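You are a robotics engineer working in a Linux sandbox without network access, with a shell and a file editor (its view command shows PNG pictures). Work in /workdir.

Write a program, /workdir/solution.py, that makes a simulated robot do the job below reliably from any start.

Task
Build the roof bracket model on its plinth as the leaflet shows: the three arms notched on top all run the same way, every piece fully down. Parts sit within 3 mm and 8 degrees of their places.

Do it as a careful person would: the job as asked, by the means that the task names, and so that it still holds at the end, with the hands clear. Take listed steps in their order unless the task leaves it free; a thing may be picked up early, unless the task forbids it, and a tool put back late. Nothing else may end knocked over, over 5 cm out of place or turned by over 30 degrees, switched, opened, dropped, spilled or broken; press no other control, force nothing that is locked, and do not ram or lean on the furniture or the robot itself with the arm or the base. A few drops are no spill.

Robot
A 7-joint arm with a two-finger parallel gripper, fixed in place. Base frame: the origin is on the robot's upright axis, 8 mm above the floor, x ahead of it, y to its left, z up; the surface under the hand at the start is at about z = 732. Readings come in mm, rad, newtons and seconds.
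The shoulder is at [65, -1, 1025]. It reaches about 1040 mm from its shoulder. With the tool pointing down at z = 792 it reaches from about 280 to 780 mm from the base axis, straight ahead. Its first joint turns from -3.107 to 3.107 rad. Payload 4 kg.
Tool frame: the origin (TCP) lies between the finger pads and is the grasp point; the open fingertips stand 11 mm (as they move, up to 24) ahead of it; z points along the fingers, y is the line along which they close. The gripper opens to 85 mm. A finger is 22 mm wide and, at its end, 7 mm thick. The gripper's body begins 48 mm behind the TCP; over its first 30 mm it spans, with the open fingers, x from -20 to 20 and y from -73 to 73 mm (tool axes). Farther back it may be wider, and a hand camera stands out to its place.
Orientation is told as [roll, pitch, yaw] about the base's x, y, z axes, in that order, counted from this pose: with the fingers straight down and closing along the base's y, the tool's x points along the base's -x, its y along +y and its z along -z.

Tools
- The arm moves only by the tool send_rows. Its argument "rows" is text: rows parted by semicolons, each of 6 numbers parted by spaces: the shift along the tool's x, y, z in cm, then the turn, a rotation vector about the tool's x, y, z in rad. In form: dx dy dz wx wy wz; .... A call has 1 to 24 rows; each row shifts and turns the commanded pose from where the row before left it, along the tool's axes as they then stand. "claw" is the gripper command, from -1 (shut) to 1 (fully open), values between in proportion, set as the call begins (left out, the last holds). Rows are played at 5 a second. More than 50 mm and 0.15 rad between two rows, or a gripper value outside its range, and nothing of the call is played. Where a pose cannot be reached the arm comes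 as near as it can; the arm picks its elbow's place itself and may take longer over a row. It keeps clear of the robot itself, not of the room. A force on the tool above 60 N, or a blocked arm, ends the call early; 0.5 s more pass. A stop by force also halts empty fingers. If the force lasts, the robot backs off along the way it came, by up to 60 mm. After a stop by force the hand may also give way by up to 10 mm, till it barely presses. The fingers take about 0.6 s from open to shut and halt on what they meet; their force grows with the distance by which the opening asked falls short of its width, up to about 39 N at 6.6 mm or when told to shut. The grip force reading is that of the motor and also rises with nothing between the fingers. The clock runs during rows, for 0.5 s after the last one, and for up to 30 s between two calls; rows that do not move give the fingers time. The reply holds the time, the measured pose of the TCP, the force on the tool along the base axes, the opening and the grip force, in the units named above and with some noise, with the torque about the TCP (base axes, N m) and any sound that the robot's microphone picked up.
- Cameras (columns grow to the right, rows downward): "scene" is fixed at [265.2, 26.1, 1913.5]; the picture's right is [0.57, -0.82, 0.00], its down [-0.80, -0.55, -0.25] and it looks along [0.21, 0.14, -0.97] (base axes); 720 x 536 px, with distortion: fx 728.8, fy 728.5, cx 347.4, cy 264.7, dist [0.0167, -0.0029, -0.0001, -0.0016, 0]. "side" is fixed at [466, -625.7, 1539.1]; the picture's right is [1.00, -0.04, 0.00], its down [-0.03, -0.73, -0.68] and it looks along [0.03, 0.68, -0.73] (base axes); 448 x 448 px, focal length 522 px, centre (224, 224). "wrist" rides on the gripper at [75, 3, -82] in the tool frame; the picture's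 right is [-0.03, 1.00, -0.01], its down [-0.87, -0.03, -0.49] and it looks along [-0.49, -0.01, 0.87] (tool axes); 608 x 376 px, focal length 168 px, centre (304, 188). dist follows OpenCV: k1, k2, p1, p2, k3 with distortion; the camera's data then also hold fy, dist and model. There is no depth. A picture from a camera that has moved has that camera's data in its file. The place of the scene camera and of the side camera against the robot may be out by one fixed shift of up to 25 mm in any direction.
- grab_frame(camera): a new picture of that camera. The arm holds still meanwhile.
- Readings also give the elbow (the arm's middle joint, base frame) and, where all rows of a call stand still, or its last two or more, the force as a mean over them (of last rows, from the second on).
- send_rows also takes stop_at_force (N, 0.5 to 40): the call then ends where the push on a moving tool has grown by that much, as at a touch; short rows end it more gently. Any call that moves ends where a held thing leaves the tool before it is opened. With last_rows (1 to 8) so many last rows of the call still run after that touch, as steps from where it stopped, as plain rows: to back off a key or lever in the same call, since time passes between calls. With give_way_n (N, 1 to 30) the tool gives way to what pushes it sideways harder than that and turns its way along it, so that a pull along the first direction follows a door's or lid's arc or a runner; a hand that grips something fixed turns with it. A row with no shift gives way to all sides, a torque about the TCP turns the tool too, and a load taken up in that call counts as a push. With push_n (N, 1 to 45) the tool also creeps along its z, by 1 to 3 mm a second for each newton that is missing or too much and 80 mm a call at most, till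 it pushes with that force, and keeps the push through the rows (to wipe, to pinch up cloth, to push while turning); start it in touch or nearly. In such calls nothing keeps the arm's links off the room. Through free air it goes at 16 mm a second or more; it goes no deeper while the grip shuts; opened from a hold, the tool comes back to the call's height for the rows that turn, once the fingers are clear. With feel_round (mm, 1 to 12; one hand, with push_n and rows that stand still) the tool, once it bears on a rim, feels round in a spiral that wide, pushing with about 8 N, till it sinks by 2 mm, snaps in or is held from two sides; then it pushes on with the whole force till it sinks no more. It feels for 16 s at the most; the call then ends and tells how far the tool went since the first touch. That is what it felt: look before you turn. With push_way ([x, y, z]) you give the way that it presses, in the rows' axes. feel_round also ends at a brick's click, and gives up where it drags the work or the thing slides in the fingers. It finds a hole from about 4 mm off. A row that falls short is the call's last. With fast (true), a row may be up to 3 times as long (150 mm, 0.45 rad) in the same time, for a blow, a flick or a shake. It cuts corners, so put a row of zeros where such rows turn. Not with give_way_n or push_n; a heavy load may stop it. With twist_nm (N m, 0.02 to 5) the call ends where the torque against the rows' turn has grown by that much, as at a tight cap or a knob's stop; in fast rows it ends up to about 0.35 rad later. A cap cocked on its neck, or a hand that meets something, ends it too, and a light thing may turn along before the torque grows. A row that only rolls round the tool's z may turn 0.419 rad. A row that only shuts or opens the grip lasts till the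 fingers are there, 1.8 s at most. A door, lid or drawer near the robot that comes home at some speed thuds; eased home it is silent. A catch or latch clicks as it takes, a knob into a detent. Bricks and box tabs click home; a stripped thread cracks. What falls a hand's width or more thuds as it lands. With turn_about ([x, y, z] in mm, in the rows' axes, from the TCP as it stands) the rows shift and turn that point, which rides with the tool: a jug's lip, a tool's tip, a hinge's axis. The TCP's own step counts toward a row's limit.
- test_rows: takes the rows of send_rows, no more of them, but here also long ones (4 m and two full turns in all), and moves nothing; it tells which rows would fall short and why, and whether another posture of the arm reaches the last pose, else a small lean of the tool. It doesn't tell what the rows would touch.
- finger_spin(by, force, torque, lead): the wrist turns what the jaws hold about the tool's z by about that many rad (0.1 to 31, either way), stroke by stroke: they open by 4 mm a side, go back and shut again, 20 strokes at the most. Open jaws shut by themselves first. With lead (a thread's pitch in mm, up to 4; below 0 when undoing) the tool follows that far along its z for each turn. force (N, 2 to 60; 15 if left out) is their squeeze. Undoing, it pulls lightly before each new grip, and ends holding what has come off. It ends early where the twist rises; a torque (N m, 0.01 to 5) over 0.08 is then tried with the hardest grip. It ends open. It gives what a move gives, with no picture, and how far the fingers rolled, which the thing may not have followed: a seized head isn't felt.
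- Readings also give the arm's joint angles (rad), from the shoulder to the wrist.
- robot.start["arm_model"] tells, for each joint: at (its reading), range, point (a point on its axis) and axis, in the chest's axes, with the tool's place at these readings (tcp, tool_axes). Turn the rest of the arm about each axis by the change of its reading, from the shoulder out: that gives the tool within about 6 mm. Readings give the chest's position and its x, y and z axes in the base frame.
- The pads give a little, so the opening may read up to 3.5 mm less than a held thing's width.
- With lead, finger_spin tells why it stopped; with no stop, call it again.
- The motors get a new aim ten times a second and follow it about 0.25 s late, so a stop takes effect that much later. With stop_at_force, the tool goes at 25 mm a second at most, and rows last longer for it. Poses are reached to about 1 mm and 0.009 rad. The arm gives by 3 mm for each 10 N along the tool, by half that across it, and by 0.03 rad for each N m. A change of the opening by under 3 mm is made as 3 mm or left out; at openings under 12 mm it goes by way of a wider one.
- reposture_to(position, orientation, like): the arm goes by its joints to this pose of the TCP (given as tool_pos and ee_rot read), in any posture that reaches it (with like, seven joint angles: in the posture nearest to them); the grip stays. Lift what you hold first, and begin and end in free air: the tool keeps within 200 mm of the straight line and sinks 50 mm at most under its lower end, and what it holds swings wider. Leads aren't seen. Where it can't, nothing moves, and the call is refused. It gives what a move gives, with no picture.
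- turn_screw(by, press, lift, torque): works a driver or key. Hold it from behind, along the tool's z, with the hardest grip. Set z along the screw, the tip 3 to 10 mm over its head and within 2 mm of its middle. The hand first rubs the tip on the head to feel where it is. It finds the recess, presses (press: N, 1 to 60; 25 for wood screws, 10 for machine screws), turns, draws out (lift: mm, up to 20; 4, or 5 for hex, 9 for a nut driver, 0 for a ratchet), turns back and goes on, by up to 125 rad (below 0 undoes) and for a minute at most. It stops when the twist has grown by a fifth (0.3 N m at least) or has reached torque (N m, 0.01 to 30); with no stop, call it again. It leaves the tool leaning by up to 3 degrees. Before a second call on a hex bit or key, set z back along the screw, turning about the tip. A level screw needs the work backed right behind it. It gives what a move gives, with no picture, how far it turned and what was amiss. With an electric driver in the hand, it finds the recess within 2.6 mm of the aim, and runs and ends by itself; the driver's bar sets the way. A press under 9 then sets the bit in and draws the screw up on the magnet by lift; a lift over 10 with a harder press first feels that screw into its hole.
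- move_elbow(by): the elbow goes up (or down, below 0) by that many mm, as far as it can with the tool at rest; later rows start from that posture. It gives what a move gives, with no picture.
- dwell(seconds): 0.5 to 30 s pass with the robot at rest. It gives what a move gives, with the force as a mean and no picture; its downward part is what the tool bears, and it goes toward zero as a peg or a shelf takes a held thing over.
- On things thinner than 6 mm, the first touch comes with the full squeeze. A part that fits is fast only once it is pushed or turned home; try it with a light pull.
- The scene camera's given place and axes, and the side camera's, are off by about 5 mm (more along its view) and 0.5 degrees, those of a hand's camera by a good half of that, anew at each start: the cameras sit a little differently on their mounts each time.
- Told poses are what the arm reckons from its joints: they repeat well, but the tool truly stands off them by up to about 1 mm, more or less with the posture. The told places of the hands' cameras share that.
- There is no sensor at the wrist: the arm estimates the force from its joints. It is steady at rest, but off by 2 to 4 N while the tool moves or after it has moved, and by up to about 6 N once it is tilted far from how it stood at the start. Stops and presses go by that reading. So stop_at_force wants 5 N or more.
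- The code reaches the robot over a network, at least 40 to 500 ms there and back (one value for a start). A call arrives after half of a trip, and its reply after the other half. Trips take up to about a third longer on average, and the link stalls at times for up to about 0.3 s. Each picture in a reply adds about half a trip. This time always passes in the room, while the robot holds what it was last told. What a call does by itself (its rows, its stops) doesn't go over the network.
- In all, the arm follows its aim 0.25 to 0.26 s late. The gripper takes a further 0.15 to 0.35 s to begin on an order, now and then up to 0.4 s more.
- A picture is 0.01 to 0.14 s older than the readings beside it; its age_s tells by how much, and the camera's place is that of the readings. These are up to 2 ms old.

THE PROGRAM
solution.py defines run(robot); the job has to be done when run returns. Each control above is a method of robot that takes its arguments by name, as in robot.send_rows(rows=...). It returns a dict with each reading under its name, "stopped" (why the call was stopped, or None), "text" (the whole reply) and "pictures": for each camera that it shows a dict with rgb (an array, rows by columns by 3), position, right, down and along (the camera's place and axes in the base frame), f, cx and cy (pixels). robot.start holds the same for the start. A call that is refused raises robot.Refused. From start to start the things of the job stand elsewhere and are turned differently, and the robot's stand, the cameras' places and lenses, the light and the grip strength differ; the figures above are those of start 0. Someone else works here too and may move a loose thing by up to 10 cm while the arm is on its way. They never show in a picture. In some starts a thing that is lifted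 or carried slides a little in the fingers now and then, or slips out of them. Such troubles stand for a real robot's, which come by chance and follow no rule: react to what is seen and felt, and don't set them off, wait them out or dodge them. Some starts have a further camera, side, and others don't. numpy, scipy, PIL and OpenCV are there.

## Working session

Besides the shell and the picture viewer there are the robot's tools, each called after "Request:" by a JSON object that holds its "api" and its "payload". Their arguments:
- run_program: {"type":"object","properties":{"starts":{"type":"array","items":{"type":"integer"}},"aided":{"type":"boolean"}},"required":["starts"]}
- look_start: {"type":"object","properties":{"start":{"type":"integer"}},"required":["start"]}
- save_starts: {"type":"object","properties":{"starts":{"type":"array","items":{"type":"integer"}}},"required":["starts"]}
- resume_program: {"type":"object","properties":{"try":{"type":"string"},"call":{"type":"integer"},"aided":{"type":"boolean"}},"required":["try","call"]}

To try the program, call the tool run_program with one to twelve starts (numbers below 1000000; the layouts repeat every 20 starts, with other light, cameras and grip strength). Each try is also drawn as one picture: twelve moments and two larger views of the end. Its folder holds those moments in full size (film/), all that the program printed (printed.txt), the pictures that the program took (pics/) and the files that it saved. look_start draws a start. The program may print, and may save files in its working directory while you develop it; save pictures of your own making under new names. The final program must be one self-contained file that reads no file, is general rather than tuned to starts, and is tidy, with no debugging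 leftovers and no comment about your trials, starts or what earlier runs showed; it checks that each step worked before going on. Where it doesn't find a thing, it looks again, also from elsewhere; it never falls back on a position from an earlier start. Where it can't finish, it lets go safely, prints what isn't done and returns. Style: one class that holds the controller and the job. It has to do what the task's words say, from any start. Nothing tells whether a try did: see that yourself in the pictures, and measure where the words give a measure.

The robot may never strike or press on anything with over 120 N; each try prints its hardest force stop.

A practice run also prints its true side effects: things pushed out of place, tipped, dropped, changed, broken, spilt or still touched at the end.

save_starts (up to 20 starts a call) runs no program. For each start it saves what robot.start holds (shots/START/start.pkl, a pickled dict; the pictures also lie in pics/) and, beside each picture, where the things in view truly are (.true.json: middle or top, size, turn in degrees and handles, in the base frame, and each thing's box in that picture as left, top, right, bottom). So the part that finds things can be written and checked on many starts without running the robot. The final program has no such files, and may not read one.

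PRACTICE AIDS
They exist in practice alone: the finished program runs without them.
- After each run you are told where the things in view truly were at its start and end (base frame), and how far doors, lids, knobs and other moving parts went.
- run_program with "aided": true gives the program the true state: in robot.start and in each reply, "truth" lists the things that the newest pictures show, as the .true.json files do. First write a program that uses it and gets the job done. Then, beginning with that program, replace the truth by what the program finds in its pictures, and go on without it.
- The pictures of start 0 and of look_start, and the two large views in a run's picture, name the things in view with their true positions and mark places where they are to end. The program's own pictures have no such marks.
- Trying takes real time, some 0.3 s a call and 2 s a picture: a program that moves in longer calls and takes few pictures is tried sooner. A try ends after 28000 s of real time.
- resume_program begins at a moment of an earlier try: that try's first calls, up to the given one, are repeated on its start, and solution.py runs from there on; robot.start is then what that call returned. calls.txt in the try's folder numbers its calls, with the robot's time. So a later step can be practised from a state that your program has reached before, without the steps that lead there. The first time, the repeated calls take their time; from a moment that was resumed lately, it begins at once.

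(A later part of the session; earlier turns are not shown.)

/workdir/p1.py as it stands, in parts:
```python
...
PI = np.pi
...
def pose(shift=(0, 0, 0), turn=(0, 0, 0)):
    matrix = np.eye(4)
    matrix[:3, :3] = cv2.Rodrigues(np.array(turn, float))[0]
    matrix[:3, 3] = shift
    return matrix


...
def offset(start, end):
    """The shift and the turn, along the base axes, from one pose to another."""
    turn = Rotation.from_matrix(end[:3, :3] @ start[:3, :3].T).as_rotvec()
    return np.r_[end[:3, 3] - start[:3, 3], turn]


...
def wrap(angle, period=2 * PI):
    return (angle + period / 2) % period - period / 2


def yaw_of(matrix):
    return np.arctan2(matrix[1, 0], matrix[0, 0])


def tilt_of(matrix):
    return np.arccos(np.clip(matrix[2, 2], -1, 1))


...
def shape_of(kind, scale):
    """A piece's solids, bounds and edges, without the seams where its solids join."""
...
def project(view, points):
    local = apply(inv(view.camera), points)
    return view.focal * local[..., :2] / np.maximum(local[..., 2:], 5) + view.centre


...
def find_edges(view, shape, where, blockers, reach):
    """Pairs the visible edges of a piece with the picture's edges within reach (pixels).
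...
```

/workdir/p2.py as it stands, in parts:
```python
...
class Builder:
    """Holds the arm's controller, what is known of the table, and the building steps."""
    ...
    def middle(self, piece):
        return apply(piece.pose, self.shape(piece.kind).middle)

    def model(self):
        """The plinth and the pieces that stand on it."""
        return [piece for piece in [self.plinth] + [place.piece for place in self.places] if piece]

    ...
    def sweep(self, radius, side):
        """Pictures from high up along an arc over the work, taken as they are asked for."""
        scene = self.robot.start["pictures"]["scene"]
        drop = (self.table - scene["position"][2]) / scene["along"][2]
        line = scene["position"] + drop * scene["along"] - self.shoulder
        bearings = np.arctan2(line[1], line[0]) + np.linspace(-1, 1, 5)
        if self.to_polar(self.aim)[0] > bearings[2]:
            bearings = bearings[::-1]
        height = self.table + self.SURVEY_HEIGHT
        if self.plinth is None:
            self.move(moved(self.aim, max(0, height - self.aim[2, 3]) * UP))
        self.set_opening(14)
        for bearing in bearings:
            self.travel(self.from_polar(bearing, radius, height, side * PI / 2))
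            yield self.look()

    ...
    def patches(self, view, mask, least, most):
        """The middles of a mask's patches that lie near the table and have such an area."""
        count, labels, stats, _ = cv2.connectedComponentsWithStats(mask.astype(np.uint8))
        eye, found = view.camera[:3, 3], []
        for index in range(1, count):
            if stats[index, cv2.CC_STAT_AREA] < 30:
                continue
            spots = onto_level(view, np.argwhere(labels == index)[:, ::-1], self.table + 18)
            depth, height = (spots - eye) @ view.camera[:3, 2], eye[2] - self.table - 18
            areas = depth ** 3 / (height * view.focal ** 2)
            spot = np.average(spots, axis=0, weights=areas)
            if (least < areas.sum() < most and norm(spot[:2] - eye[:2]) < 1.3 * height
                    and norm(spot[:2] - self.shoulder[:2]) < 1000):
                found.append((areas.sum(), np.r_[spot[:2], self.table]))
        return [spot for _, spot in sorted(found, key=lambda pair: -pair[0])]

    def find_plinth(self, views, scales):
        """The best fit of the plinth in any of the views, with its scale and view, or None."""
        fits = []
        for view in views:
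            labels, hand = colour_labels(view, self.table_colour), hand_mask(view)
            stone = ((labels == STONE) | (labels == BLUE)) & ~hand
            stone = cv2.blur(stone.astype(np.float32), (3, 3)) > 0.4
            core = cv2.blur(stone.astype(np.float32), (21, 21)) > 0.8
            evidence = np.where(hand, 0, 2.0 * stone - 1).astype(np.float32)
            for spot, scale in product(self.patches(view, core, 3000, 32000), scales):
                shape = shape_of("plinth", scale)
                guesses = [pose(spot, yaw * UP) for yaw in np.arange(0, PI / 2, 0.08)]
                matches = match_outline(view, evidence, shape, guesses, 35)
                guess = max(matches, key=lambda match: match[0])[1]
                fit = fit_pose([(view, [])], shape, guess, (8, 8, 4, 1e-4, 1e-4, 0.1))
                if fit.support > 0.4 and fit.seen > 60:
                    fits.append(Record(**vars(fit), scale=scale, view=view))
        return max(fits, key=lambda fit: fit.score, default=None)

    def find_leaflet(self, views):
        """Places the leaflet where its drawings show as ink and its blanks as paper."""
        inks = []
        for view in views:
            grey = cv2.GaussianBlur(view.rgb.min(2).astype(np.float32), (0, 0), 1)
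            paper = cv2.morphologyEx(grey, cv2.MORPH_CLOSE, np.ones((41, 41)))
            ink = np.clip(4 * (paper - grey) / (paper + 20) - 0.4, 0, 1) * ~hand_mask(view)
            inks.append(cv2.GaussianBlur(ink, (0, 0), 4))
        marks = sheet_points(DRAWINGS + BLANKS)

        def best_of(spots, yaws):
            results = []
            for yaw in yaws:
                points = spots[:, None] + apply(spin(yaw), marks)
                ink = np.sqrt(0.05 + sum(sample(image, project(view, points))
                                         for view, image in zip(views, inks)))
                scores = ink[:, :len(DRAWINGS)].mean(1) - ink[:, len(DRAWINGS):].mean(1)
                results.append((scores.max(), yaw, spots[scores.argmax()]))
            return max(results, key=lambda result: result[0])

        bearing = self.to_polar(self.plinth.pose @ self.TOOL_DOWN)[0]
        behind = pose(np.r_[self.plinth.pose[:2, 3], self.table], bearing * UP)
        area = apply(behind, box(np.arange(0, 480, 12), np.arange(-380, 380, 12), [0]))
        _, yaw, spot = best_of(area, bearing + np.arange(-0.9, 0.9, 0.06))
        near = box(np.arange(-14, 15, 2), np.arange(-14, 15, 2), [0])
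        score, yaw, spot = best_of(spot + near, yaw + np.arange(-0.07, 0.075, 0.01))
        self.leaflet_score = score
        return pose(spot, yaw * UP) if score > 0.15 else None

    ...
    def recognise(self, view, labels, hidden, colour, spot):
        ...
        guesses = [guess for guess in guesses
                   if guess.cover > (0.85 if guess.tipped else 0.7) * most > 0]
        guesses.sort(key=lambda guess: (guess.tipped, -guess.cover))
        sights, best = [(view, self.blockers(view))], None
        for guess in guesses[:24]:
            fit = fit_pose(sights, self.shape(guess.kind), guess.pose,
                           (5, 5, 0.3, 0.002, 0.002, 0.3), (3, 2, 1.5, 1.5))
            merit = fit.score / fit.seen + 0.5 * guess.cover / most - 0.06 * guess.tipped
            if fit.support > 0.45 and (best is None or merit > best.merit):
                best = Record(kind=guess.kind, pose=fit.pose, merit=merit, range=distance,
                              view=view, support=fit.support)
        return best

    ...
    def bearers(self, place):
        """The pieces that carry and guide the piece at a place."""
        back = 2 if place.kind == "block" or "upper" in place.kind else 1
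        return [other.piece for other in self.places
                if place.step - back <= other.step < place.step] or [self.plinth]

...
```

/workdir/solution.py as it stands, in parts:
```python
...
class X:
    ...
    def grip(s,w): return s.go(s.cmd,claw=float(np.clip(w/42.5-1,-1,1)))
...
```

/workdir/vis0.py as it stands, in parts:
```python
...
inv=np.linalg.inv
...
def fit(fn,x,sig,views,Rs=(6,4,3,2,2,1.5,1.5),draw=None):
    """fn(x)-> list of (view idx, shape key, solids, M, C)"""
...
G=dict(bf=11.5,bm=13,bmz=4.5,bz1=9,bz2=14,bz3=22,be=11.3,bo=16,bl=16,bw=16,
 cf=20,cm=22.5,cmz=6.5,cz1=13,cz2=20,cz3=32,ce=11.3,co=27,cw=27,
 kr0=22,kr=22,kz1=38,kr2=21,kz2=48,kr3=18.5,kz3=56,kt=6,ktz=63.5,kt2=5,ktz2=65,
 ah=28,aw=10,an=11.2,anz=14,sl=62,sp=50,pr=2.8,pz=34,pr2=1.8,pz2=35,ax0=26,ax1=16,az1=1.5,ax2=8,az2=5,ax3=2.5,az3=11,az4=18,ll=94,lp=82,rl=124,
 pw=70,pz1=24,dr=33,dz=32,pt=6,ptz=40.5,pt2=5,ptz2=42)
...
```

```bash
cd /workdir && tail -c +29001 p2.py; cat t1.py; cat m.py
```

```text
n self.loose
                 if other.view is view and other.kind == piece.kind
                 for turn in np.arange(0, 6, symmetry(piece.kind))]
        for other, where in twins:
            change = offset(piece.pose, where)
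            if norm(change[:3]) < 12 and norm(change[3:]) < 0.3:
                break
        else:
            self.loose = [other for other in self.loose if other is not piece]
            return False
        tool = where @ inv(grip.grip)
        if self.clearance(tool, grip.opening, self.surroundings(but=other)) < 0.5:
            return False
        self.move(tool @ pose((0, 0, -32)))
        if not self.lower(tool, -tool[:3, 2], (6, 0), 9):
            self.move(self.hover(grip))
            raise RuntimeError(f"the fingers met something above the {piece.kind}")
        self.set_opening(0)
        self.loose.remove(other)
        if abs(self.width - grip.width) > 5:
            self.set_opening(grip.opening)
            self.move(self.hover(grip))
            self.update_table(self.look())
            raise RuntimeError(f"the fingers did not close on the {piece.kind}")
        self.held = Record(kind=piece.kind, width=self.width,
                           grip=self.squared(piece.kind, inv(self.tool) @ where))
        self.move(self.into_reach(moved(self.aim, 50 * UP)), step=20)
        return True

    def squared(self, kind, grip):
        """A piece's pose in the tool frame once the pads have centred and squared it."""
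        if kind != "column":
            axis = grip[:3, np.abs(grip[1, :3]).argmax()]
            grip = moved(grip, turn=np.cross(axis * np.sign(axis[1]), (0, 1, 0)))
        return moved(grip, (0, -apply(grip, self.shape(kind).middle)[1], 0))

    def lower(self, goal, back, gaps, force):
        """Nears a pose in stages, each making up for what friction left of the one before."""
        lag = np.zeros(6)
        for gap in gaps:
            stage = moved(goal, gap * back + lag[:3], lag[3:])
            if not self.move(stage, step=5, rest=1, stop_at_force=force):
                return False
            lag = np.clip(offset(self.tool, stage), -1.5, 1.5)
        return True

    def release(self, spare):
        width, self.held = self.held.width, None
        self.set_opening(width + spare)
        self.move(self.into_reach(self.aim @ pose((0, 0, -25))), step=10)
        self.move(self.into_reach(moved(self.aim, 35 * UP)))

    def free_spots(self, near):
        """Spots of the table within easy reach and away from the model, nearest first."""
        spots = [np.r_[self.shoulder[:2], self.table] + radius * heading(bearing)
                 for radius in range(360, 661, 30) for bearing in np.arange(-PI, PI, 30 / radius)]
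        spots = [spot for spot in spots if norm(spot - self.plinth.pose[:3, 3]) > 205
                 and (self.table_outline @ np.r_[spot[:2], 1]).max() < -25]
        return sorted(spots, key=lambda spot: norm(spot - near))

    def parking(self, grip, start, points):
        """A tool pose that sets a piece so gripped down in the open, more upright if it can."""
        shape, low = self.shape(grip.kind), points[points[:, 2] < self.table + 40]
        tilt = tilt_of(start @ grip.grip)
        lies = [pose(turn=turn) @ spin(twin) for turn in resting_turns(grip.kind)
                if not any(turn) or norm(turn) < tilt - 0.3
                for twin in np.arange(0, 6 if any(turn) else 1, symmetry(grip.kind))]
        for lie in lies:
            turn = offset(np.eye(4), lie)[3:]
            trial = resting_pose(shape, turn, 0, np.zeros(3)) @ inv(grip.grip)
            corners = np.vstack([box(*zip(*each)) for each in hand_boxes(grip.width + 12, 5)])
            if trial[2, 2] > -0.45 or apply(trial, corners)[:, 2].min() < 1:
                continue
            for spot in self.free_spots(start[:3, 3]):
                if norm(low[:, :2] - spot[:2], axis=1).min() < 55:
                    continue
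                options = []
                for yaw in np.arange(0, 2 * PI, PI / 8):
                    where = resting_pose(shape, turn, yaw, spot)
                    tool = where @ inv(grip.grip)
                    outline = np.c_[apply(where, shape.corners)[:, :2], np.ones(len(shape.corners))]
                    arm = self.posture(tool)
                    if (arm and (outline @ self.table_outline.T).max() < 0
                            and box_distance(apply(inv(where), low), shape.low, shape.high) > 30):
                        options.append((arm.strain + norm(offset(start, tool)[3:]) / 5, tool))
                for _, tool in sorted(options, key=lambda option: option[0])[:4]:
                    ends = [self.into_reach(moved(end, 50 * UP)) for end in (start, tool)]
                    if (self.clearance(tool, grip.width + 12, points) > 0.5
                            and self.route(*ends, grip.width, grip, points)):
                        return tool
        return None

    def set_down(self):
        """Puts the held piece down on a free spot of the table."""
        tool = self.parking(self.held, self.aim, self.surroundings())
        if tool is None:
            raise RuntimeError(f"there is no free spot for the {self.held.kind}")
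        self.travel(self.into_reach(moved(tool, 50 * UP)))
        if self.move(moved(tool, 6 * UP), step=5, stop_at_force=8):
            self.move(moved(tool, -8 * UP), step=1.2, stop_at_force=6)
        self.loose.append(Record(kind=self.held.kind, pose=tool @ self.held.grip,
                                 range=np.inf, view=None))
        self.release(12)
        self.update_table(self.look())

    def shift_piece(self, piece):
        """Moves a piece that is tipped, far off or hemmed in to where it is easy to take."""
        points = self.surroundings(but=piece)
        for grip in self.free_grips(self.grips(piece, False), points):
            if self.parking(grip, grip.tool, points) is not None:
                if self.pick(piece, grip):
                    self.set_down()
                return
        raise RuntimeError(f"the hand can't get at the {piece.kind}")

    # ------------------------------------------------------------ building

    def plan_places(self):
        """Lists the leaflet's steps, with each piece's pose on the plinth."""
        steps = [[("column", 0, 0, SEAT["plinth"])], [("cap", 0, 0, SEAT["plinth"] + SEAT["column"])]]
        level = SEAT["plinth"] + SEAT["column"] + SEAT["cap"]
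        for tier in HALF_LENGTH:
            steps += [[("lower " + tier, 0, 0, level)], [("upper " + tier, PI / 2, 0, level)]]
            if tier in PEG_AT:
                level += SEAT[tier]
                steps.append([("block", i * PI / 2, PEG_AT[tier], level) for i in range(4)])
                level += SEAT["block"]
        self.places = [Record(step=number, kind=kind, piece=None,
                              pose=spin(yaw) @ pose(self.scale * np.array([out, 0, height])))
                       for number, step in enumerate(steps) for kind, yaw, out, height in step]

    def bearers(self, place):
        """The pieces that carry and guide the piece at a place."""
        back = 2 if place.kind == "block" or "upper" in place.kind else 1
        return [other.piece for other in self.places
                if place.step - back <= other.step < place.step] or [self.plinth]

    def seat_pose(self, place):
        """Where a piece has to go, given how the pieces under it really sit."""
        nominal = self.plinth.pose @ place.pose
        under = [inv(nominal) @ piece.pose for piece in self.bearers(place)]
        if place.kind == "block":
            arm = max(under, key=lambda each: abs(each[0, 0]))
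            peg = apply(arm, (np.sign(arm[0, 0]) * norm(place.pose[:2, 3]), 0, 28))
            shift, yaw = peg[:2], wrap(yaw_of(arm), PI)
        elif len(under) < 4:
            shift, yaw = apply(under[0], 30 * UP)[:2], wrap(yaw_of(under[0]), PI / 2)
            play = 0.04 if place.kind == "cap" else 0.008
            yaw -= np.clip(yaw, -play, play)
        else:
            spots = np.array([apply(each, 18 * UP) for each in under[:4]])
            spots = spots[np.argsort(spots[:, 0])]
            shift = np.array([spots[1:3, 0].mean(), spots[[0, 3], 1].mean()])
            yaw = np.arctan2(*(spots[3] - spots[0])[1::-1])
        if "upper" in place.kind:
            notch = apply(under[-1], 20 * UP)
            shift = np.array([notch[0], (notch[1] + shift[1]) / 2])
        return nominal @ pose(np.r_[shift, 0], yaw * UP)

    def measure_bearers(self, place, views):
        for piece in self.bearers(place):
            sights = [(view, self.blockers(view, but=piece)) for view in views]
            fit = fit_pose(sights, self.shape(piece.kind), piece.pose,
                           (0.5, 0.5, 0.02, 1e-4, 1e-4, 0.02), (2.5, 2, 1.5, 1.5))
            if fit.support > 0.35:
                piece.pose = fit.pose

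    def measure_held(self, view):
        held = self.held
        fit = fit_pose([(view, [])], self.shape(held.kind), view.tool @ held.grip,
                       (2, 0.3, 0.3, 0.003, 0.01, 0.05 if held.kind == "column" else 0.005),
                       axes=view.tool[:3, :3])
        held.grip = inv(view.tool) @ fit.pose

    def put_on(self, places):
        """Carries the held piece to the model, lines it up, lowers it home and lets go."""
        kind = self.held.kind
        choice = self.seat_for(self.held, places, self.surroundings())
        if choice is None:
            raise RuntimeError(f"the {kind} can't be put on as it is held")
        place, turn = choice

        def goal():
            return self.seat_pose(place) @ spin(turn) @ inv(self.held.grip)

        depth = self.scale * (14 if "upper" in kind else 7 if kind == "block" else 12)
        above = moved(goal(), (depth + (36 if "upper" in kind else 25)) * UP)
        points, views = self.surroundings(), []
        shifts = [(-10, 32, 0), (-10, -32, 0)] if is_bar(kind) else [(-35, 0, 0), (0, 45, 0)]
        asides = [moved(above, above[:3, :3] @ shift * (1, 1, 0)) for shift in shifts]
        self.travel(next((tool for tool in asides
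                          if self.clearance(tool, self.width, points, self.held) > 6), above))
        for stage in (None, depth + 8):
            if stage:
                self.move(moved(goal(), (above[2, 3] - goal()[2, 3]) * UP))
                if not self.lower(goal(), UP, (stage,), 7):
                    raise RuntimeError(f"the {kind} met something above its place")
            views.append(self.look())
            self.measure_held(views[-1])
            self.measure_bearers(place, views)
        tool = goal()
        if self.lower(tool, UP, (depth + 5.5, depth + 3, depth + 1), 7):
            end = 0.5 if kind == "block" else -4
            self.move(moved(self.aim, (end - depth - 1) * UP), step=1, stop_at_force=6)
        gap = self.tool[2, 3] - tool[2, 3]
        if gap > 2.5:
            self.move(moved(self.aim, 30 * UP), step=10)
            raise RuntimeError(f"the {kind} stuck {gap:.0f} mm above its seat")
        place.piece = Record(kind=kind, pose=self.seat_pose(place))
        self.release(8)
        self.inspect(place)

    def inspect(self, place):
        view = self.look()
        piece = place.piece
        fit = fit_pose([(view, self.blockers(view, but=piece))], self.shape(piece.kind), piece.pose,
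                       (1.5, 1.5, 0.02, 1e-4, 1e-4, 0.05))
        piece.pose = fit.pose

    def make_room(self):
        """Shifts one piece that the growing model would put out of the hand's way."""
        blocks = sorted((piece for piece in self.loose if piece.kind == "block"),
                        key=lambda piece: apart(piece.pose, self.plinth.pose))
        waiting = [place for place in self.places if not place.piece]
        pairs = list(zip(blocks, [place for place in waiting if place.kind == "block"]))
        pairs += [(piece, place) for piece in self.loose for place in waiting
                  if is_bar(piece.kind) and place.kind == "upper " + family(piece.kind)]
        for piece, place in pairs:
            if place.step <= waiting[0].step + 1 or apart(piece.pose, self.plinth.pose) > 200:
                continue
            future = [Record(kind=other.kind, pose=self.plinth.pose @ other.pose)
                      for other in self.places if other.step <= place.step and other is not place]
            points = self.obstacles([self.plinth] + future)
            if next(self.free_grips(self.grips(piece, True), points), None) is None:
                self.shift_piece(piece)
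                return True
        return False

    def search(self, kind):
        for radius, side in ((530, 1), (600, -1), (430, 1)):
            for view in self.sweep(radius, side):
                self.update_table(view)
                if self.candidates(kind):
                    return
        raise RuntimeError(f"no {kind} was found")

    def candidates(self, kind):
        """Loose pieces that are or may be of a kind, the likeliest and nearest to the model first."""
        pieces = [piece for piece in self.loose if piece.kind == kind
                  or family(piece.kind) == family(kind) and piece.range > self.CLOSE_RANGE]
        return sorted(pieces, key=lambda piece: (piece.kind != kind,
                                                 apart(piece.pose, self.plinth.pose)))

    def advance(self):
        """Does the next thing that the model needs."""
        waiting = [place for place in self.places if not place.piece]
        places = [place for place in waiting if place.step == waiting[0].step]
        kind = places[0].kind
        if self.held:
            self.set_down()
        elif not self.candidates(kind):
            self.search(kind)
        elif not self.make_room():
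            piece = self.candidates(kind)[0]
            around = self.surroundings(but=piece)
            grip = self.building_grip(piece, places, around, self.obstacles(self.model()))
            if piece.kind != kind or (grip is None and piece.range > self.CLOSE_RANGE):
                self.update_table(self.look_at(self.middle(piece)))
                piece.range = self.CLOSE_RANGE
            elif grip is None:
                self.shift_piece(piece)
            elif self.pick(piece, grip):
                self.put_on(places)

    def run(self):
        self.survey()
        self.plan_places()
        setbacks = 0
        for _ in range(60):
            if all(place.piece for place in self.places) or setbacks > 3:
                break
            try:
                self.advance()
            except RuntimeError as trouble:
                setbacks += 1
                print(f"Setback: {trouble}.")
        print("Missing:", [place.kind for place in self.places if not place.piece])


def run(robot):
    Builder(robot).run()
import pickle,sys,time
exec(open('p1.py').read()+open('p2.py').read())
tiles=[]
for s in map(int,sys.argv[1:]):
    pics=pickle.load(open(f'runs/009_start{s}/pics.pkl','rb'));it=iter(pics)
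    rb=Record(start=pickle.load(open(f'shots/{s}/start.pkl','rb')),grab_frame=lambda camera:{'pictures':{'wrist':next(it)}})
    b=Builder(rb);views=[]
    for p in pics: b.tool=p['pose'];b.width=p['width'];views.append(b.look())
    th=pics[0]['truth'];t0=time.time()
    b.measure_table_colour(views[2]);f=b.find_plinth(views,(0.9, 0.95, 1.0, 1.05, 1.1))
    b.plinth,b.scale=Record(kind='plinth',pose=f.pose),f.scale;b.calibrate([f.view],(3,2));b.calibrate(views,(9,7,5,3,2));t1=time.time()
    b.leaflet=b.find_leaflet(views);t2=time.time()
    print(s,b.table_colour,round(f.support,2),b.plinth.pose[:3,3].round(1),th[0]['centre'][:2],th[0]['foot_top_z'][0],round(b.scale*248,1),th[-1]['size'][0],'leaf',round(b.leaflet_score,2))
    for v in views:b.update_table(v)
    o=[]
    for p in b.loose:
        t=min(th,key=lambda t:norm(t['centre']-b.middle(p)));d=norm(t['centre']-b.middle(p));dy=np.degrees(wrap(yaw_of(p.pose)-np.radians(t['yaw']),symmetry(p.kind)))
        ok=all(w in t['name'] for w in p.kind.split()) and d<5 and abs(dy)<10 and tilt_of(p.pose)<.1
        if not ok:o.append(f"{p.kind}/{t['name']} d{d:.0f} y{dy:.0f} t{tilt_of(p.pose):.1f} s{p.support:.2f}")
    print('  ',len(b.loose),o,'minsup',round(min(p.support for p in b.loose),2),np.diff([t0,t1,t2,time.time()]).round(1))
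    for v in views[1:4]:
        im=v.rgb[...,::-1].copy();im[hand_mask(v)]+=np.uint8([40,0,40])
        for P,c in [(apply(b.leaflet,sheet_points(DRAWINGS)),(255,255,0)),(apply(b.leaflet,sheet_points(BLANKS+[(u,w) for u in np.linspace(0,1,20) for w in(0,1)]+[(w,u) for u in np.linspace(0,1,20) for w in(0,1)])),(255,0,255))]:
            for u in project(v,P):cv2.circle(im,tuple(np.clip(u,-999,999).astype(int).tolist()),2,c,-1)
        for p in b.loose+[b.plinth]:
            e=find_edges(v,b.shape(p.kind),p.pose,[],2)
            if e:
                u=project(v,e.spots).round().astype(int);im[u[:,1],u[:,0]]=(255,255,0)
        tiles.append(im)
cv2.imwrite('v/a.png',np.vstack([np.hstack(tiles[i:i+3]) for i in range(0,min(9,len(tiles)),3)]))
import cv2,sys,numpy as np
# usage: m.py out cols scale [crop=x0,y0,x1,y1] files...
out,cols,sc=sys.argv[1],int(sys.argv[2]),float(sys.argv[3]);fs=sys.argv[4:];crop=None
if fs[0].startswith('crop='):crop=[int(x) for x in fs[0][5:].split(',')];fs=fs[1:]
ims=[]
for f in fs:
    im=cv2.imread(f)
    if crop:im=im[crop[1]:crop[3],crop[0]:crop[2]]
    im=cv2.resize(im,None,fx=sc,fy=sc,interpolation=cv2.INTER_CUBIC if sc>1 else cv2.INTER_AREA)
    cv2.putText(im,f.split('/')[-1][:-4],(3,12),0,.45,(255,255,0),1);ims.append(im)
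h=max(i.shape[0] for i in ims);w=max(i.shape[1] for i in ims)
ims=[cv2.copyMakeBorder(i,0,h-i.shape[0],0,w-i.shape[1],0) for i in ims]
while len(ims)%cols:ims.append(ims[0]*0)
cv2.imwrite('/workdir/v/'+out+'.png',np.vstack([np.hstack(ims[i:i+cols]) for i in range(0,len(ims),cols)]))
```

View /workdir/start0/pics/000_side.png

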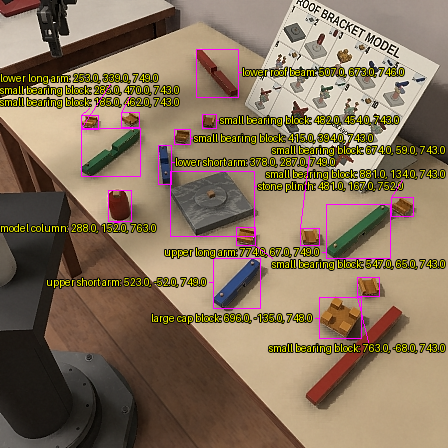

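```bash
cd /workdir && time python3 t1.py 12 0 14; nproc; cat xlib.py | head -80
```

```text
12 [124. 121. 101.] 0.42 [ 89.  141.8 743.3] [545.0, 251.0] 747.0 260.8 267.0 leaf 0.44
   16 ['block/small bearing block d7 y0 t1.1 s0.88', 'block/small bearing block d7 y-0 t0.0 s0.75', 'upper beam/small bearing block d49 y-62 t0.0 s0.80', 'lower beam/lower roof beam d5 y-0 t0.0 s0.78', 'column/model column d6 y4 t0.0 s0.71', 'block/small bearing block d5 y1 t0.0 s0.78', 'upper long/upper long arm d8 y0 t0.0 s0.82', 'block/small bearing block d8 y1 t0.0 s0.81', 'block/small bearing block d6 y-0 t0.0 s0.78', 'lower long/lower long arm d5 y0 t0.0 s0.81', 'block/small bearing block d6 y0 t0.0 s0.76'] minsup 0.6 [ 0.8  0.5 12.9]
0 [184. 152. 117.] 0.78 [480.2 167.1 734.5] [481.0, 167.0] 732.0 233.6 235.0 leaf 0.61
   17 ['upper beam/small bearing block d413 y52 t0.0 s0.50', 'upper beam/lower roof beam d372 y-44 t0.0 s0.45', 'block/small bearing block d9 y1 t3.1 s0.70'] minsup 0.45 [ 1.   0.4 18.6]
14 [133. 120.  82.] 0.75 [549.9 206.  738.4] [548.0, 208.0] 744.0 245.2 247.0 leaf 0.63
   15 ['lower short/lower short arm d6 y-0 t0.0 s0.68', 'block/small bearing block d8 y-1 t0.0 s0.75', 'lower long/lower long arm d6 y0 t0.0 s0.85', 'upper short/upper short arm d6 y0 t0.0 s0.76', 'block/small bearing block d7 y-1 t0.0 s0.73', 'block/small bearing block d7 y1 t0.0 s0.84', 'block/small bearing block d7 y1 t0.0 s0.83', 'upper long/upper long arm d7 y-1 t0.0 s0.69', 'block/small bearing block d6 y-1 t0.0 s0.79', 'upper beam/small bearing block d101 y0 t0.0 s0.82', 'lower beam/lower roof beam d7 y0 t0.0 s0.81', 'cap/large cap block d7 y-0 t0.0 s0.76', 'block/small bearing block d7 y0 t0.0 s0.74', 'block/small bearing block d7 y-1 t0.0 s0.93', 'block/small bearing block d7 y0 t0.0 s0.81']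 minsup 0.68 [ 0.8  0.5 10.7]
2
import numpy as np, pickle, time, cv2
from scipy.spatial.transform import Rotation as Ro
R0=np.diag([-1.,1,-1])
LOG=open('log.txt','a')
def log(*a):
    print(*[np.round(x,2).tolist() if isinstance(x,(np.ndarray,float)) else x for x in a],file=LOG,flush=True)
def rot(v): return Ro.from_rotvec(v).as_matrix()
def Rz(a): return rot([0,0,a])
def T(p,R=np.eye(3)):
    M=np.eye(4);M[:3,:3]=R;M[:3,3]=p;return M
def down(p,yaw): return T(p,Rz(yaw)@R0)
def wrap(a,per=2*np.pi): return (a+per/2)%per-per/2
class X:
    def __init__(s,robot):
        s.r=robot;s.note(robot.start);s.cmd=s.pose.copy()
        m=robot.start.get('arm_model');s.m=m;s.chest=np.array(robot.start['chest position'])
        s.pics=[]
    def note(s,r):
        s.last=r;s.pose=T(r['tool_pos'],Ro.from_euler('xyz',r['ee_rot']).as_matrix()@R0);s.q=np.array(r['joint angles']);return r
    def fk(s,q):
        m=s.m;M=np.eye(4);J=[]
        for i in range(7):
            a=np.array(m['axis'][i]);p=np.array(m['point'][i])+s.chest
            J.append((M[:3,:3]@a,M[:3,:3]@p+M[:3,3]))
            R=rot(a/np.linalg.norm(a)*(q[i]-m['at'][i]));M=M@T(p-R@p,R)
        E=M@T(np.array(m['tcp'])+s.chest,np.array(m['tool_axes']).T)
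        return E,np.array([np.r_[np.cross(a,E[:3,3]-p)/300,a] for a,p in J]).T
    def ik(s,G,q0):
        q=np.array(q0,float);lo,hi=np.array(s.m['range']).T
        for i in range(150):
            E,J=s.fk(q);e=np.r_[(G[:3,3]-E[:3,3])/300,Ro.from_matrix(G[:3,:3]@E[:3,:3].T).as_rotvec()]
            if np.linalg.norm(e)<1e-3 and i>20:return q
            P=J.T@np.linalg.inv(J@J.T+1e-3*np.eye(6));n=np.zeros(7);n[2]=-.3*q[2]*(i<60)
            d=P@e+(np.eye(7)-P@J)@n;q=np.clip(q+d*min(1,.3/abs(d).max()),lo+.03,hi-.03)
    def jump(s,G):
        best=None
        az=np.arctan2(G[1,3],G[0,3]-60)
        for q0 in [s.q]+[[az,.4,0,1.4,a,b,c] for a in(0,) for b in (1,-1) for c in(-2,0,2)]:
            q=s.ik(G,q0)
            if q is not None:
                c=abs(q[2])*3+abs(q[4])+.1*abs(q-s.q).sum()
                if best is None or c<best[0]:best=(c,q)
        kw={} if best is None else dict(like=best[1].round(3).tolist())
        s.note(s.r.reposture_to(position=G[:3,3].tolist(),orientation=Ro.from_matrix(G[:3,:3]@R0).as_euler('xyz').tolist(),**kw));s.cmd=G.copy()
    def go(s,*Gs,step=45,turn=.14,still=0,**kw):
        rows=[];A=s.cmd
        for G in Gs:
            w=Ro.from_matrix(A[:3,:3].T@G[:3,:3]).as_rotvec();d=G[:3,3]-A[:3,3]
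            n=max(1,int(np.ceil(max(np.linalg.norm(d)/step,np.linalg.norm(w)/turn))))
            for i in range(n):
                R=A[:3,:3]@rot(w*i/n);rows.append(np.r_[R.T@d/n/10,w/n])
            A=G
        rows+=[np.zeros(6)]*still
        for i in range(0,len(rows),24):
            r=s.note(s.r.send_rows(rows=';'.join(' '.join('%.5f'%x for x in q) for q in rows[i:i+24]),**kw))
            if r['stopped']:
                log('STOP',r['stopped'],r['tool_pos'],r['wrist_force']);s.cmd=s.pose.copy();return r
        if np.linalg.norm(A[:3,3]-s.pose[:3,3])>8 or np.linalg.norm(Ro.from_matrix(A[:3,:3].T@s.pose[:3,:3]).as_rotvec())>.05:
            log('SHORT',r['text']);s.cmd=s.pose.copy();raise RuntimeError('short')
        s.cmd=A.copy();return r
    def grip(s,w): return s.go(s.cmd,claw=float(np.clip(w/42.5-1,-1,1)))
    def pic(s,tag,cam='wrist'):
        r=s.r.grab_frame(camera=cam);p=r['pictures'][cam];p.update(tag=tag,pose=s.pose.copy(),truth=r.get('truth'),width=s.last['grip_width'],cam=cam,q=s.q);s.pics.append(p)
        cv2.imwrite('x_%s.png'%tag,p['rgb'][...,::-1]);return p
    def save(s): pickle.dump(s.pics,open('pics.pkl','wb'))
    def say(s,tag):
        r=s.last;log(tag,r['t'],r['tool_pos'],r['ee_rot'],'F',r['wrist_force'],r['wrist_torque'],'w',r['grip_width'],r['grasp_force'],r['stopped'])
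    def thing(s,name,i=0): return [t for t in s.last['truth'] if t['name']==name][i]
    def best(s,G):
        best=None
        az=np.arctan2(G[1,3],G[0,3]-60)
        for q0 in [s.q]+[[az,.4,0,1.4,a,b,c] for a in(0,) for b in (1,-1) for c in(-2,0,2)]:
            q=s.ik(G,q0)
            if q is not None:
                c=abs(q[2])*3+abs(q[4])+.1*abs(q-s.q).sum()
                if best is None or c<best[0]:best=(c,q)
        return None if best is None else best[1]
    def sweep(s,G):
        q=s.best(G)
        if q is None: raise s.r.Refused('no ik')
real	0m46.946s
user	0m47.042s
sys	0m0.143s
```

View /workdir/v/a.png

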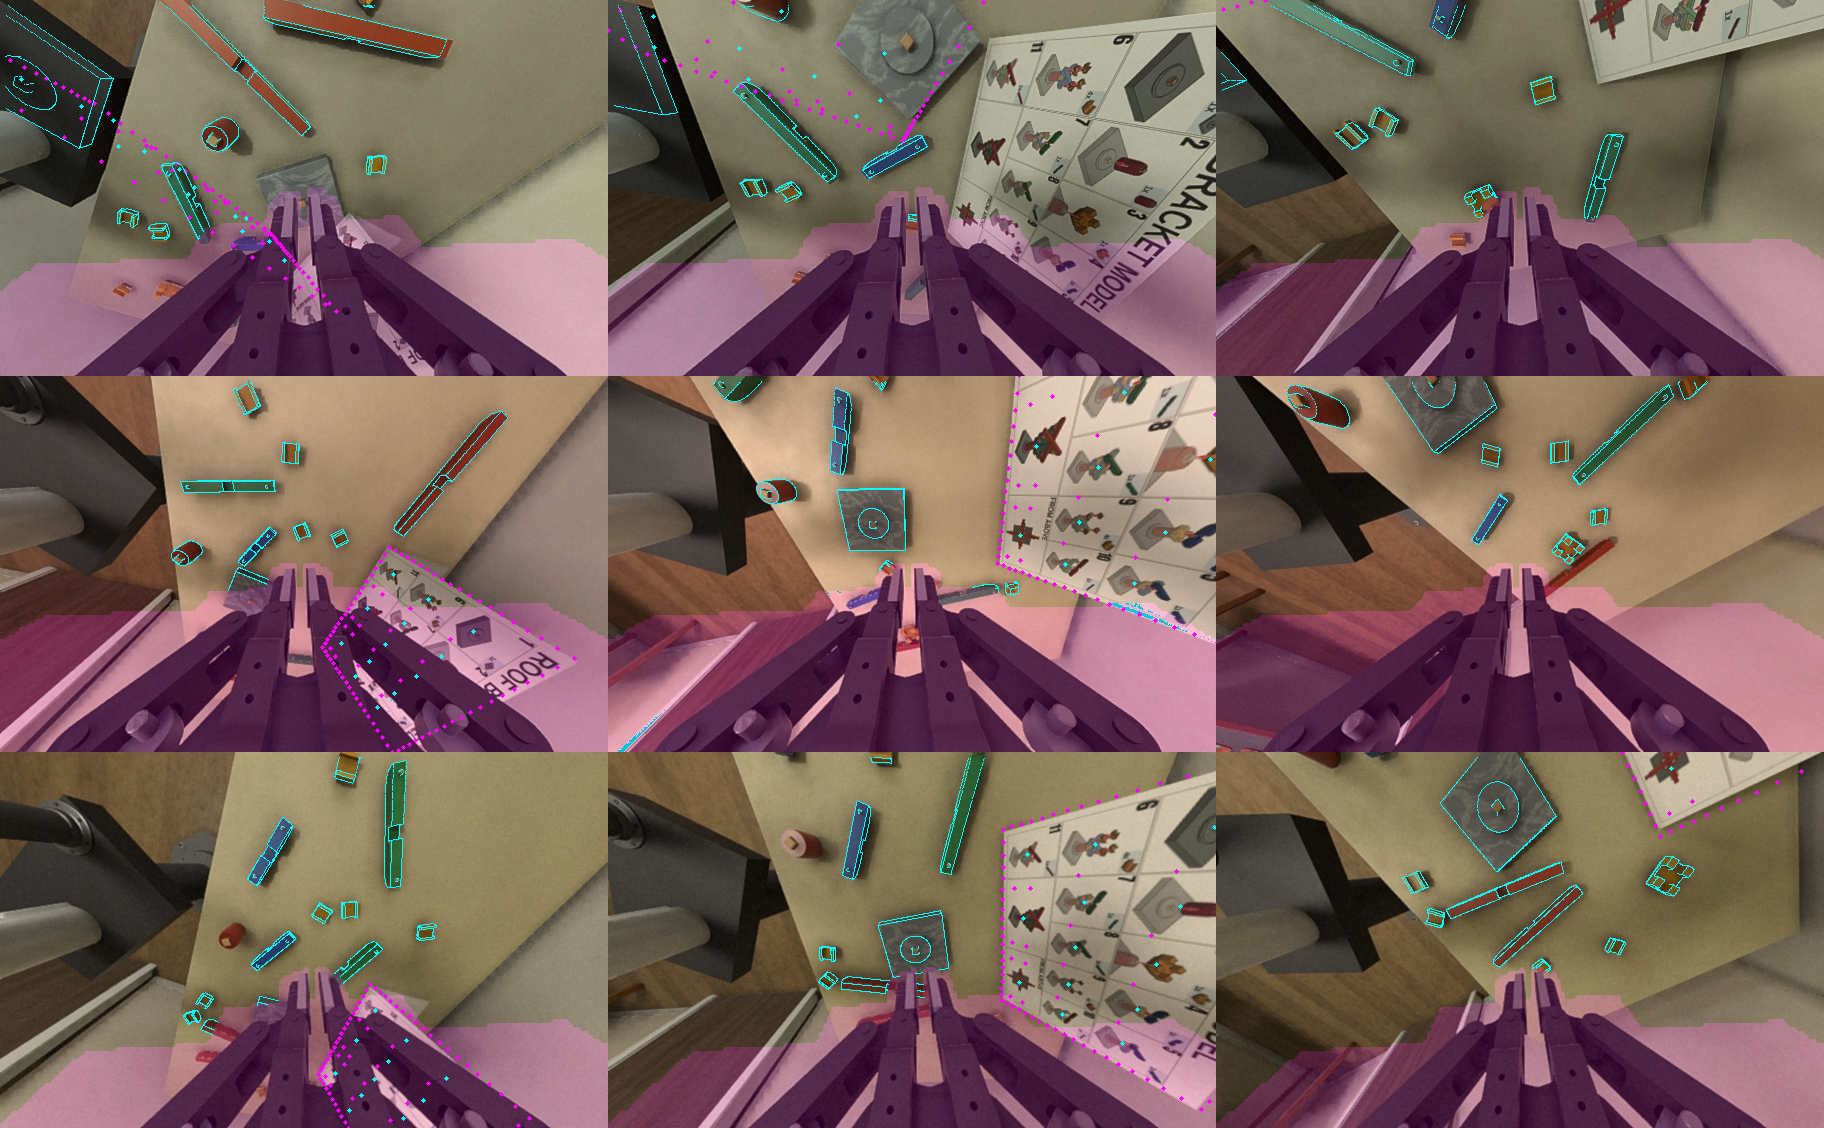

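```bash
cd /workdir && ls runs/009_start0 runs/009_start0/pics; cat runs/009_start0/calls.txt | cut -c1-150 | head -5; cat runs/009_start0/pics/*2_wrist.json | head -c 700; python3 - <<'E'
import pickle,cv2,glob,numpy as np
p=pickle.load(open('runs/009_start0/pics.pkl','rb'))
f=sorted(glob.glob('runs/009_start0/pics/*wrist.png'));print(f)
print([np.abs(cv2.imread(x)[...,::-1].astype(int)-p[0]['rgb']).max() for x in f])
print({k:v for k,v in p[0].items() if k not in('rgb','truth')});print(p[0]['truth'][:2])
E
df -h /workdir | tail -1; free -g | head -2
```

```text
runs/009_start0:
calls.txt
film
film.png
log.txt
pics
pics.pkl
printed.txt
solution.py
x_s0.png
x_s1.png
x_s2.png
x_s3.png
x_s4.png

runs/009_start0/pics:
000_scene.json
000_scene.png
000_side.json
000_side.png
000_wrist.json
000_wrist.png
003_wrist.json
003_wrist.png
005_wrist.json
005_wrist.png
008_wrist.json
008_wrist.png
011_wrist.json
011_wrist.png
013_wrist.json
013_wrist.png
1 1.1 s send_rows
2 2.5 s send_rows
3 2.8 s grab_frame
4 4.9 s send_rows
5 5.2 s grab_frame
['runs/009_start0/pics/000_wrist.png', 'runs/009_start0/pics/003_wrist.png', 'runs/009_start0/pics/005_wrist.png', 'runs/009_start0/pics/008_wrist.png', 'runs/009_start0/pics/011_wrist.png', 'runs/009_start0/pics/013_wrist.png']
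[np.int64(200), np.int64(0), np.int64(205), np.int64(219), np.int64(185), np.int64(202)]
{'position': array([  57.8,  538.5, 1117.8]), 'right': array([0.1614, 0.9869, 0.0039]), 'down': array([ 0.8611, -0.1427,  0.4881]), 'along': array([ 0.4822, -0.0755, -0.8728]), 'f': 167.6, 'cx': 304.0, 'cy': 188.0, 'age_s': 0.027, 'tag': 's0', 'pose': array([[-9.90764264e-01,  1.35586479e-01,  1.57477943e-03,
         1.32500000e+02],
       [ 1.35580874e-01,  9.90760974e-01, -3.24345517e-03,
         5.25600000e+02],
       [-1.99999867e-03, -2.99998950e-03, -9.99993500e-01,
         1.03550000e+03],
       [ 0.00000000e+00,  0.00000000e+00,  0.00000000e+00,
         1.00000000e+00]]), 'width': 8.2, 'cam': 'wrist', 'q': array([ 1.442,  0.55 ,  0.016,  1.145, -0.007,  1.452,  1.58 ])}
[{'name': 'stone plinth', 'centre': [481.0, 167.0, 752.0], 'size': [133.0, 133.0, 40.0], 'yaw': -66.0, 'tilt': 0, 'foot_top_z': [732.0, 772.0]}, {'name': 'model column', 'centre': [288.0, 152.0, 763.0], 'size': [42.0, 42.0, 62.0], 'yaw': -90.0, 'tilt': 0, 'foot_top_z': [733.0, 794.0]}]
/dev/vda        252G  1.8G   80G   3% /
               total        used        free      shared  buff/cache   available
Mem:               3           0           3           0           0           3cat: 'runs/009_start0/pics/*2_wrist.json': No such file or directory
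```

```bash
cd /workdir && cat > dev.py <<'E'


# ================= development harness (not part of the final program)
import pickle, copy, sys, time, traceback
LOG = open(globals().get('LOGNAME', 'log.txt'), 'w')
DEV = Record(calls=[], looks=[], t=0, truth={}, depth=0, b=None)
def log(*a):
    print(f'[{len(DEV.calls)} {DEV.t:.0f}s]' + ' ' * DEV.depth, *[np.round(x, 2).tolist() if isinstance(x, (np.ndarray, float)) else x for x in a], file=LOG, flush=True)
def pv(M):
    return f"({M[0,3]:.1f},{M[1,3]:.1f},{M[2,3]:.1f} y{np.degrees(yaw_of(M)):.1f} t{np.degrees(tilt_of(M)):.1f})"
def dv(A, B):
    o = offset(np.eye(4), inv(A) @ B)
    return "[%.2f %.2f %.2f | %.2f %.2f %.2f]" % (*o[:3], *np.degrees(o[3:]))
def strip(r):
    r = dict(r)
    r['pictures'] = {k: {a: b for a, b in v.items() if a != 'rgb'} for k, v in (r.get('pictures') or {}).items()}
    return r
class Proxy:
    def __init__(s, robot):
        s.robot, s.start, s.Refused = robot, robot.start, robot.Refused
    def __getattr__(s, name):
        def call(**kw):
            try:
                r = getattr(s.robot, name)(**kw)
            except s.Refused as e:
                DEV.calls.append((name, kw, str(e))); log('REFUSED', name, e); raise
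            DEV.calls.append((name, kw, strip(r))); DEV.t = r.get('t', DEV.t)
            if r.get('truth'): DEV.truth = r['truth']
            if r.get('stopped'): log('STOP', r['stopped'][:70], r.get('tool_pos'), r.get('wrist_force'))
            for line in r.get('text', '').split('\n'):
                if 'sound' in line or 'heard' in line: log('SOUND', line)
            return r
        return call
def short(x):
    if isinstance(x, Record):
        return getattr(x, 'kind', 'rec') + (pv(x.pose) if hasattr(x, 'pose') else pv(x.tool) if hasattr(x, 'tool') else '')
    if isinstance(x, np.ndarray): return pv(x) if x.shape == (4, 4) else str(np.round(x, 1)) if x.size < 8 else 'arr'
    if isinstance(x, list): return f'list{len(x)}'
    return str(x)[:40]
def trace(name):
    f = getattr(Builder, name)
    def g(s, *a, **k):
        log(name, *[short(x) for x in a]); DEV.depth += 1
        try: return f(s, *a, **k)
        except RuntimeError as e:
            log('!!', name, e); raise
        finally: DEV.depth -= 1
    setattr(Builder, name, g)
def vs_truth(b, p):
    if not DEV.truth: return ''
    m = b.middle(p); t = min(DEV.truth, key=lambda t: norm(t['centre'] - m))
    if norm(t['centre'] - m) > 25: return 'T?'
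    return f"T[{t['name'][:11]} {np.round(m - t['centre'], 1).tolist()} y{np.degrees(wrap(yaw_of(p.pose) - np.radians(t['yaw']), PI / 2)):.1f} t{t['tilt']}]"
def after(name):
    def deco(h):
        if not hasattr(Builder, name): return
        f = getattr(Builder, name)
        def g(s, *a, **k):
            gen = h(s, *a, **k); next(gen)
            r = f(s, *a, **k)
            try: gen.send(r)
            except StopIteration: pass
            return r
        setattr(Builder, name, g)
    return deco
def state(b):
    cp = lambda p: dict(kind=p.kind, pose=p.pose.copy())
    return dict(loose=[cp(p) for p in b.loose], model=[cp(p) for p in b.model()], scale=b.scale, table=b.table, fix=b.camera_fix.copy(), colour=b.table_colour,
                held=b.held and dict(kind=b.held.kind, grip=b.held.grip.copy()), leaflet=b.leaflet)
@after('look')
def _(b):
    if DEV.looks: DEV.looks[-1]['after'] = state(b)
    v = yield
    v.call = len(DEV.calls)
    who = [f.name for f in traceback.extract_stack() if hasattr(Builder, f.name)][-2:]
    DEV.looks.append(dict(call=v.call, who=who, told=v.told, tool=v.tool, width=v.width, focal=v.focal, centre=v.centre, before=state(b), truth=DEV.truth))
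exec(HOOKS)
def run(robot):
    b = DEV.b = Builder(Proxy(robot)); t0 = time.process_time()
    try:
        b.run()
    except Exception:
        log(traceback.format_exc()); print(traceback.format_exc()[-300:])
    finally:
        if DEV.looks: DEV.looks[-1]['after'] = state(b)
        log('END cpu', time.process_time() - t0, 'looks', len(DEV.looks))
        pickle.dump(dict(start=strip(robot.start), calls=DEV.calls, looks=DEV.looks), open(globals().get('RECNAME', 'rec.pkl'), 'wb'))
E
cat > hooks.py <<'E'
for n in 'survey pick put_on set_down shift_piece search look_at raise_elbow release inspect'.split():
    if hasattr(Builder, n): trace(n)
@after('calibrate')
def _(b, views, *a):
    yield
    log('cal', len(views), pv(b.plinth.pose), 'scale', round(b.scale, 4), 'fix', dv(np.eye(4), b.camera_fix), vs_truth(b, b.plinth))
@after('survey')
def _(b):
    yield
    for p in b.loose: log(' ', short(p), 'sup', p.support, 'rng', round(p.range), vs_truth(b, p))
@after('pick')
def _(b, piece, grip):
    r = yield
    if r: log('picked w', b.width, 'exp', grip.width, 'grip', dv(grip.grip, b.held.grip), 'q3', b.joints[2])
    else: log('not picked')
@after('measure_held')
def _(b, view):
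    g = b.held.grip.copy()
    yield
    log('held', dv(g, b.held.grip), vs_truth(b, Record(kind=b.held.kind, pose=view.tool @ b.held.grip)))
@after('measure_bearers')
def _(b, place, views):
    old = [p.pose.copy() for p in b.bearers(place)]
    yield
    log('bearers', *[dv(o, p.pose) for o, p in zip(old, b.bearers(place))])
@after('lower')
def _(b, goal, *a):
    r = yield
    log('lowered', r, dv(goal, b.tool), b.force)
@after('release')
def _(b, *a):
    h = Record(kind=b.held.kind, pose=b.tool @ b.held.grip)
    log('at release', dv(b.plinth.pose, h.pose), b.force, vs_truth(b, h))
    yield
@after('inspect')
def _(b, place):
    yield
    if place.piece: log('inspected', dv(b.plinth.pose @ place.pose, place.piece.pose), 'nominal z', place.pose[2, 3], vs_truth(b, place.piece))
E
cat > mk.sh <<'E'
#!/bin/sh
# builds solution.py; "final" leaves out the harness
cd /workdir
if [ "$1" = final ]; then cat p1.py p2.py > solution.py; else
{ cat p1.py p2.py; echo; echo "HOOKS = r'''"; cat hooks.py $1; echo "'''"; cat dev.py; } > solution.py; fi
python3 -m py_compile solution.py
E
chmod +x mk.sh
cat > replay.py <<'E'
# python3 replay.py RUNDIR [old] : replays recorded replies through solution.py (or the run's own copy); log in /tmp/rlog.txt
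import sys,pickle,cv2,glob
def load(d):
    d=glob.glob(f'runs/{d}*')[0] if not d.startswith('runs') else d
    return d,pickle.load(open(d+'/rec.pkl','rb'))
def img(d,call,cam='wrist'): return cv2.imread(f'{d}/pics/{call:03d}_{cam}.png')[...,::-1].copy()
class Fake:
    class Refused(Exception):pass
    def __init__(s,d,rec):
        s.d,s.rec,s.i=d,rec,0;s.start=rec['start']
        for c,p in s.start['pictures'].items():p['rgb']=img(d,0,c)
    def __getattr__(s,name):
        def call(**kw):
            n,k,r=s.rec['calls'][s.i];s.i+=1
            if n!=name:raise KeyError(f'out of sync at {s.i}')
            if isinstance(r,str):raise s.Refused(r)
            r=dict(r);r['pictures']={c:dict(p,rgb=img(s.d,s.i,c)) for c,p in r['pictures'].items()}
            return r
        return call
if __name__=='__main__':
    d,rec=load(sys.argv[1]);G=dict(LOGNAME='/tmp/rlog.txt',RECNAME='/tmp/rec.pkl')
    exec(compile(open(d+'/solution.py' if len(sys.argv)>2 else 'solution.py').read(),'solution.py','exec'),G);G['run'](Fake(d,rec))
E
cat > ov.py <<'E'
# python3 ov.py RUN cols scale [crop=..] [before|raw] calls... : overlays of the program's beliefs -> v/a.png
import sys
from replay import *
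exec(open('p1.py').read())
def mkview(d,L,fix):
    rgb=img(d,L['call']);image=rgb.astype(np.float32)
    return Record(rgb=rgb,contrast=cv2.GaussianBlur(image-0.6*image.mean(2,keepdims=True),(0,0),0.6),focal=L['focal'],centre=L['centre'],told=L['told'],camera=L['told']@fix,tool=L['tool'],width=L['width'],call=L['call'])
def draw(v,items,scale,sc,crop=None,raw=False):
    im=cv2.resize(v.rgb[...,::-1],None,fx=sc,fy=sc,interpolation=cv2.INTER_CUBIC)
    for i,(k,P,c) in enumerate([] if raw else items):
        e=find_edges(v,shape_of(k,round(scale,4)),P,[(shape_of(k2,round(scale,4)).faces,P2) for j,(k2,P2,_) in enumerate(items) if j!=i],1)
        if e:
            u=((project(v,e.spots)+.5)*sc-.5).round().astype(int);im[u[:,1],u[:,0]]=c
    if crop:im=im[int(crop[1]*sc):int(crop[3]*sc),int(crop[0]*sc):int(crop[2]*sc)]
    return im.copy()
def sheet(ims,cols,out='a'):
    while len(ims)%cols:ims.append(ims[0]*0)
    cv2.imwrite(f'v/{out}.png',np.vstack([np.hstack(ims[i:i+cols]) for i in range(0,len(ims),cols)]))
if __name__=='__main__':
    d,rec=load(sys.argv[1]);cols,sc=int(sys.argv[2]),float(sys.argv[3]);a=sys.argv[4:];crop=None;when='after';raw=False
    if a[0].startswith('crop='):crop=[int(x) for x in a.pop(0)[5:].split(',')]
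    if a[0]=='before':when=a.pop(0)
    if a[0]=='raw':raw=a.pop(0)
    ims=[]
    for c in map(int,a):
        L=min(rec['looks'],key=lambda L:abs(L['call']-c));S=L[when];v=mkview(d,L,S['fix'])
        items=[(p['kind'],p['pose'],(255,255,0)) for p in S['loose']]+[(p['kind'],p['pose'],(0,255,255)) for p in S['model']]
        H=L['before']['held'] and (S['held'] or L['before']['held'])
        if H:items.append((H['kind'],v.tool@H['grip'],(255,0,255)))
        im=draw(v,items,S['scale'],sc,crop,raw);cv2.putText(im,f"{L['call']} {L['who'][-1]}",(3,14),0,.5,(255,255,255),1);ims.append(im)
    sheet(ims,cols)
E
python3 - <<'E'
s=open('p2.py').read()
s=s.replace("np.linspace(-1, 1, 5)","np.linspace(-1.05, 1.05, 8)").replace("> bearings[2]:","> bearings.mean():")
s=s.replace("if fit.support > 0.4 and fit.seen > 60:","if fit.support > 0.55 and fit.seen > 60:")
s=s.replace("and norm(spot[:2] - self.shoulder[:2]) < 1000):","and 170 < norm(spot[:2] - self.shoulder[:2]) < 1000):")
s=s.replace("if fit.support > 0.45 and (best","if fit.support > 0.52 and (best").replace("views[2])","views[3])")
s=s.replace("        self.leaflet_score = score\n","")
open('p2.py','w').write(s)
E
./mk.sh
```

```text
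(no output)
```

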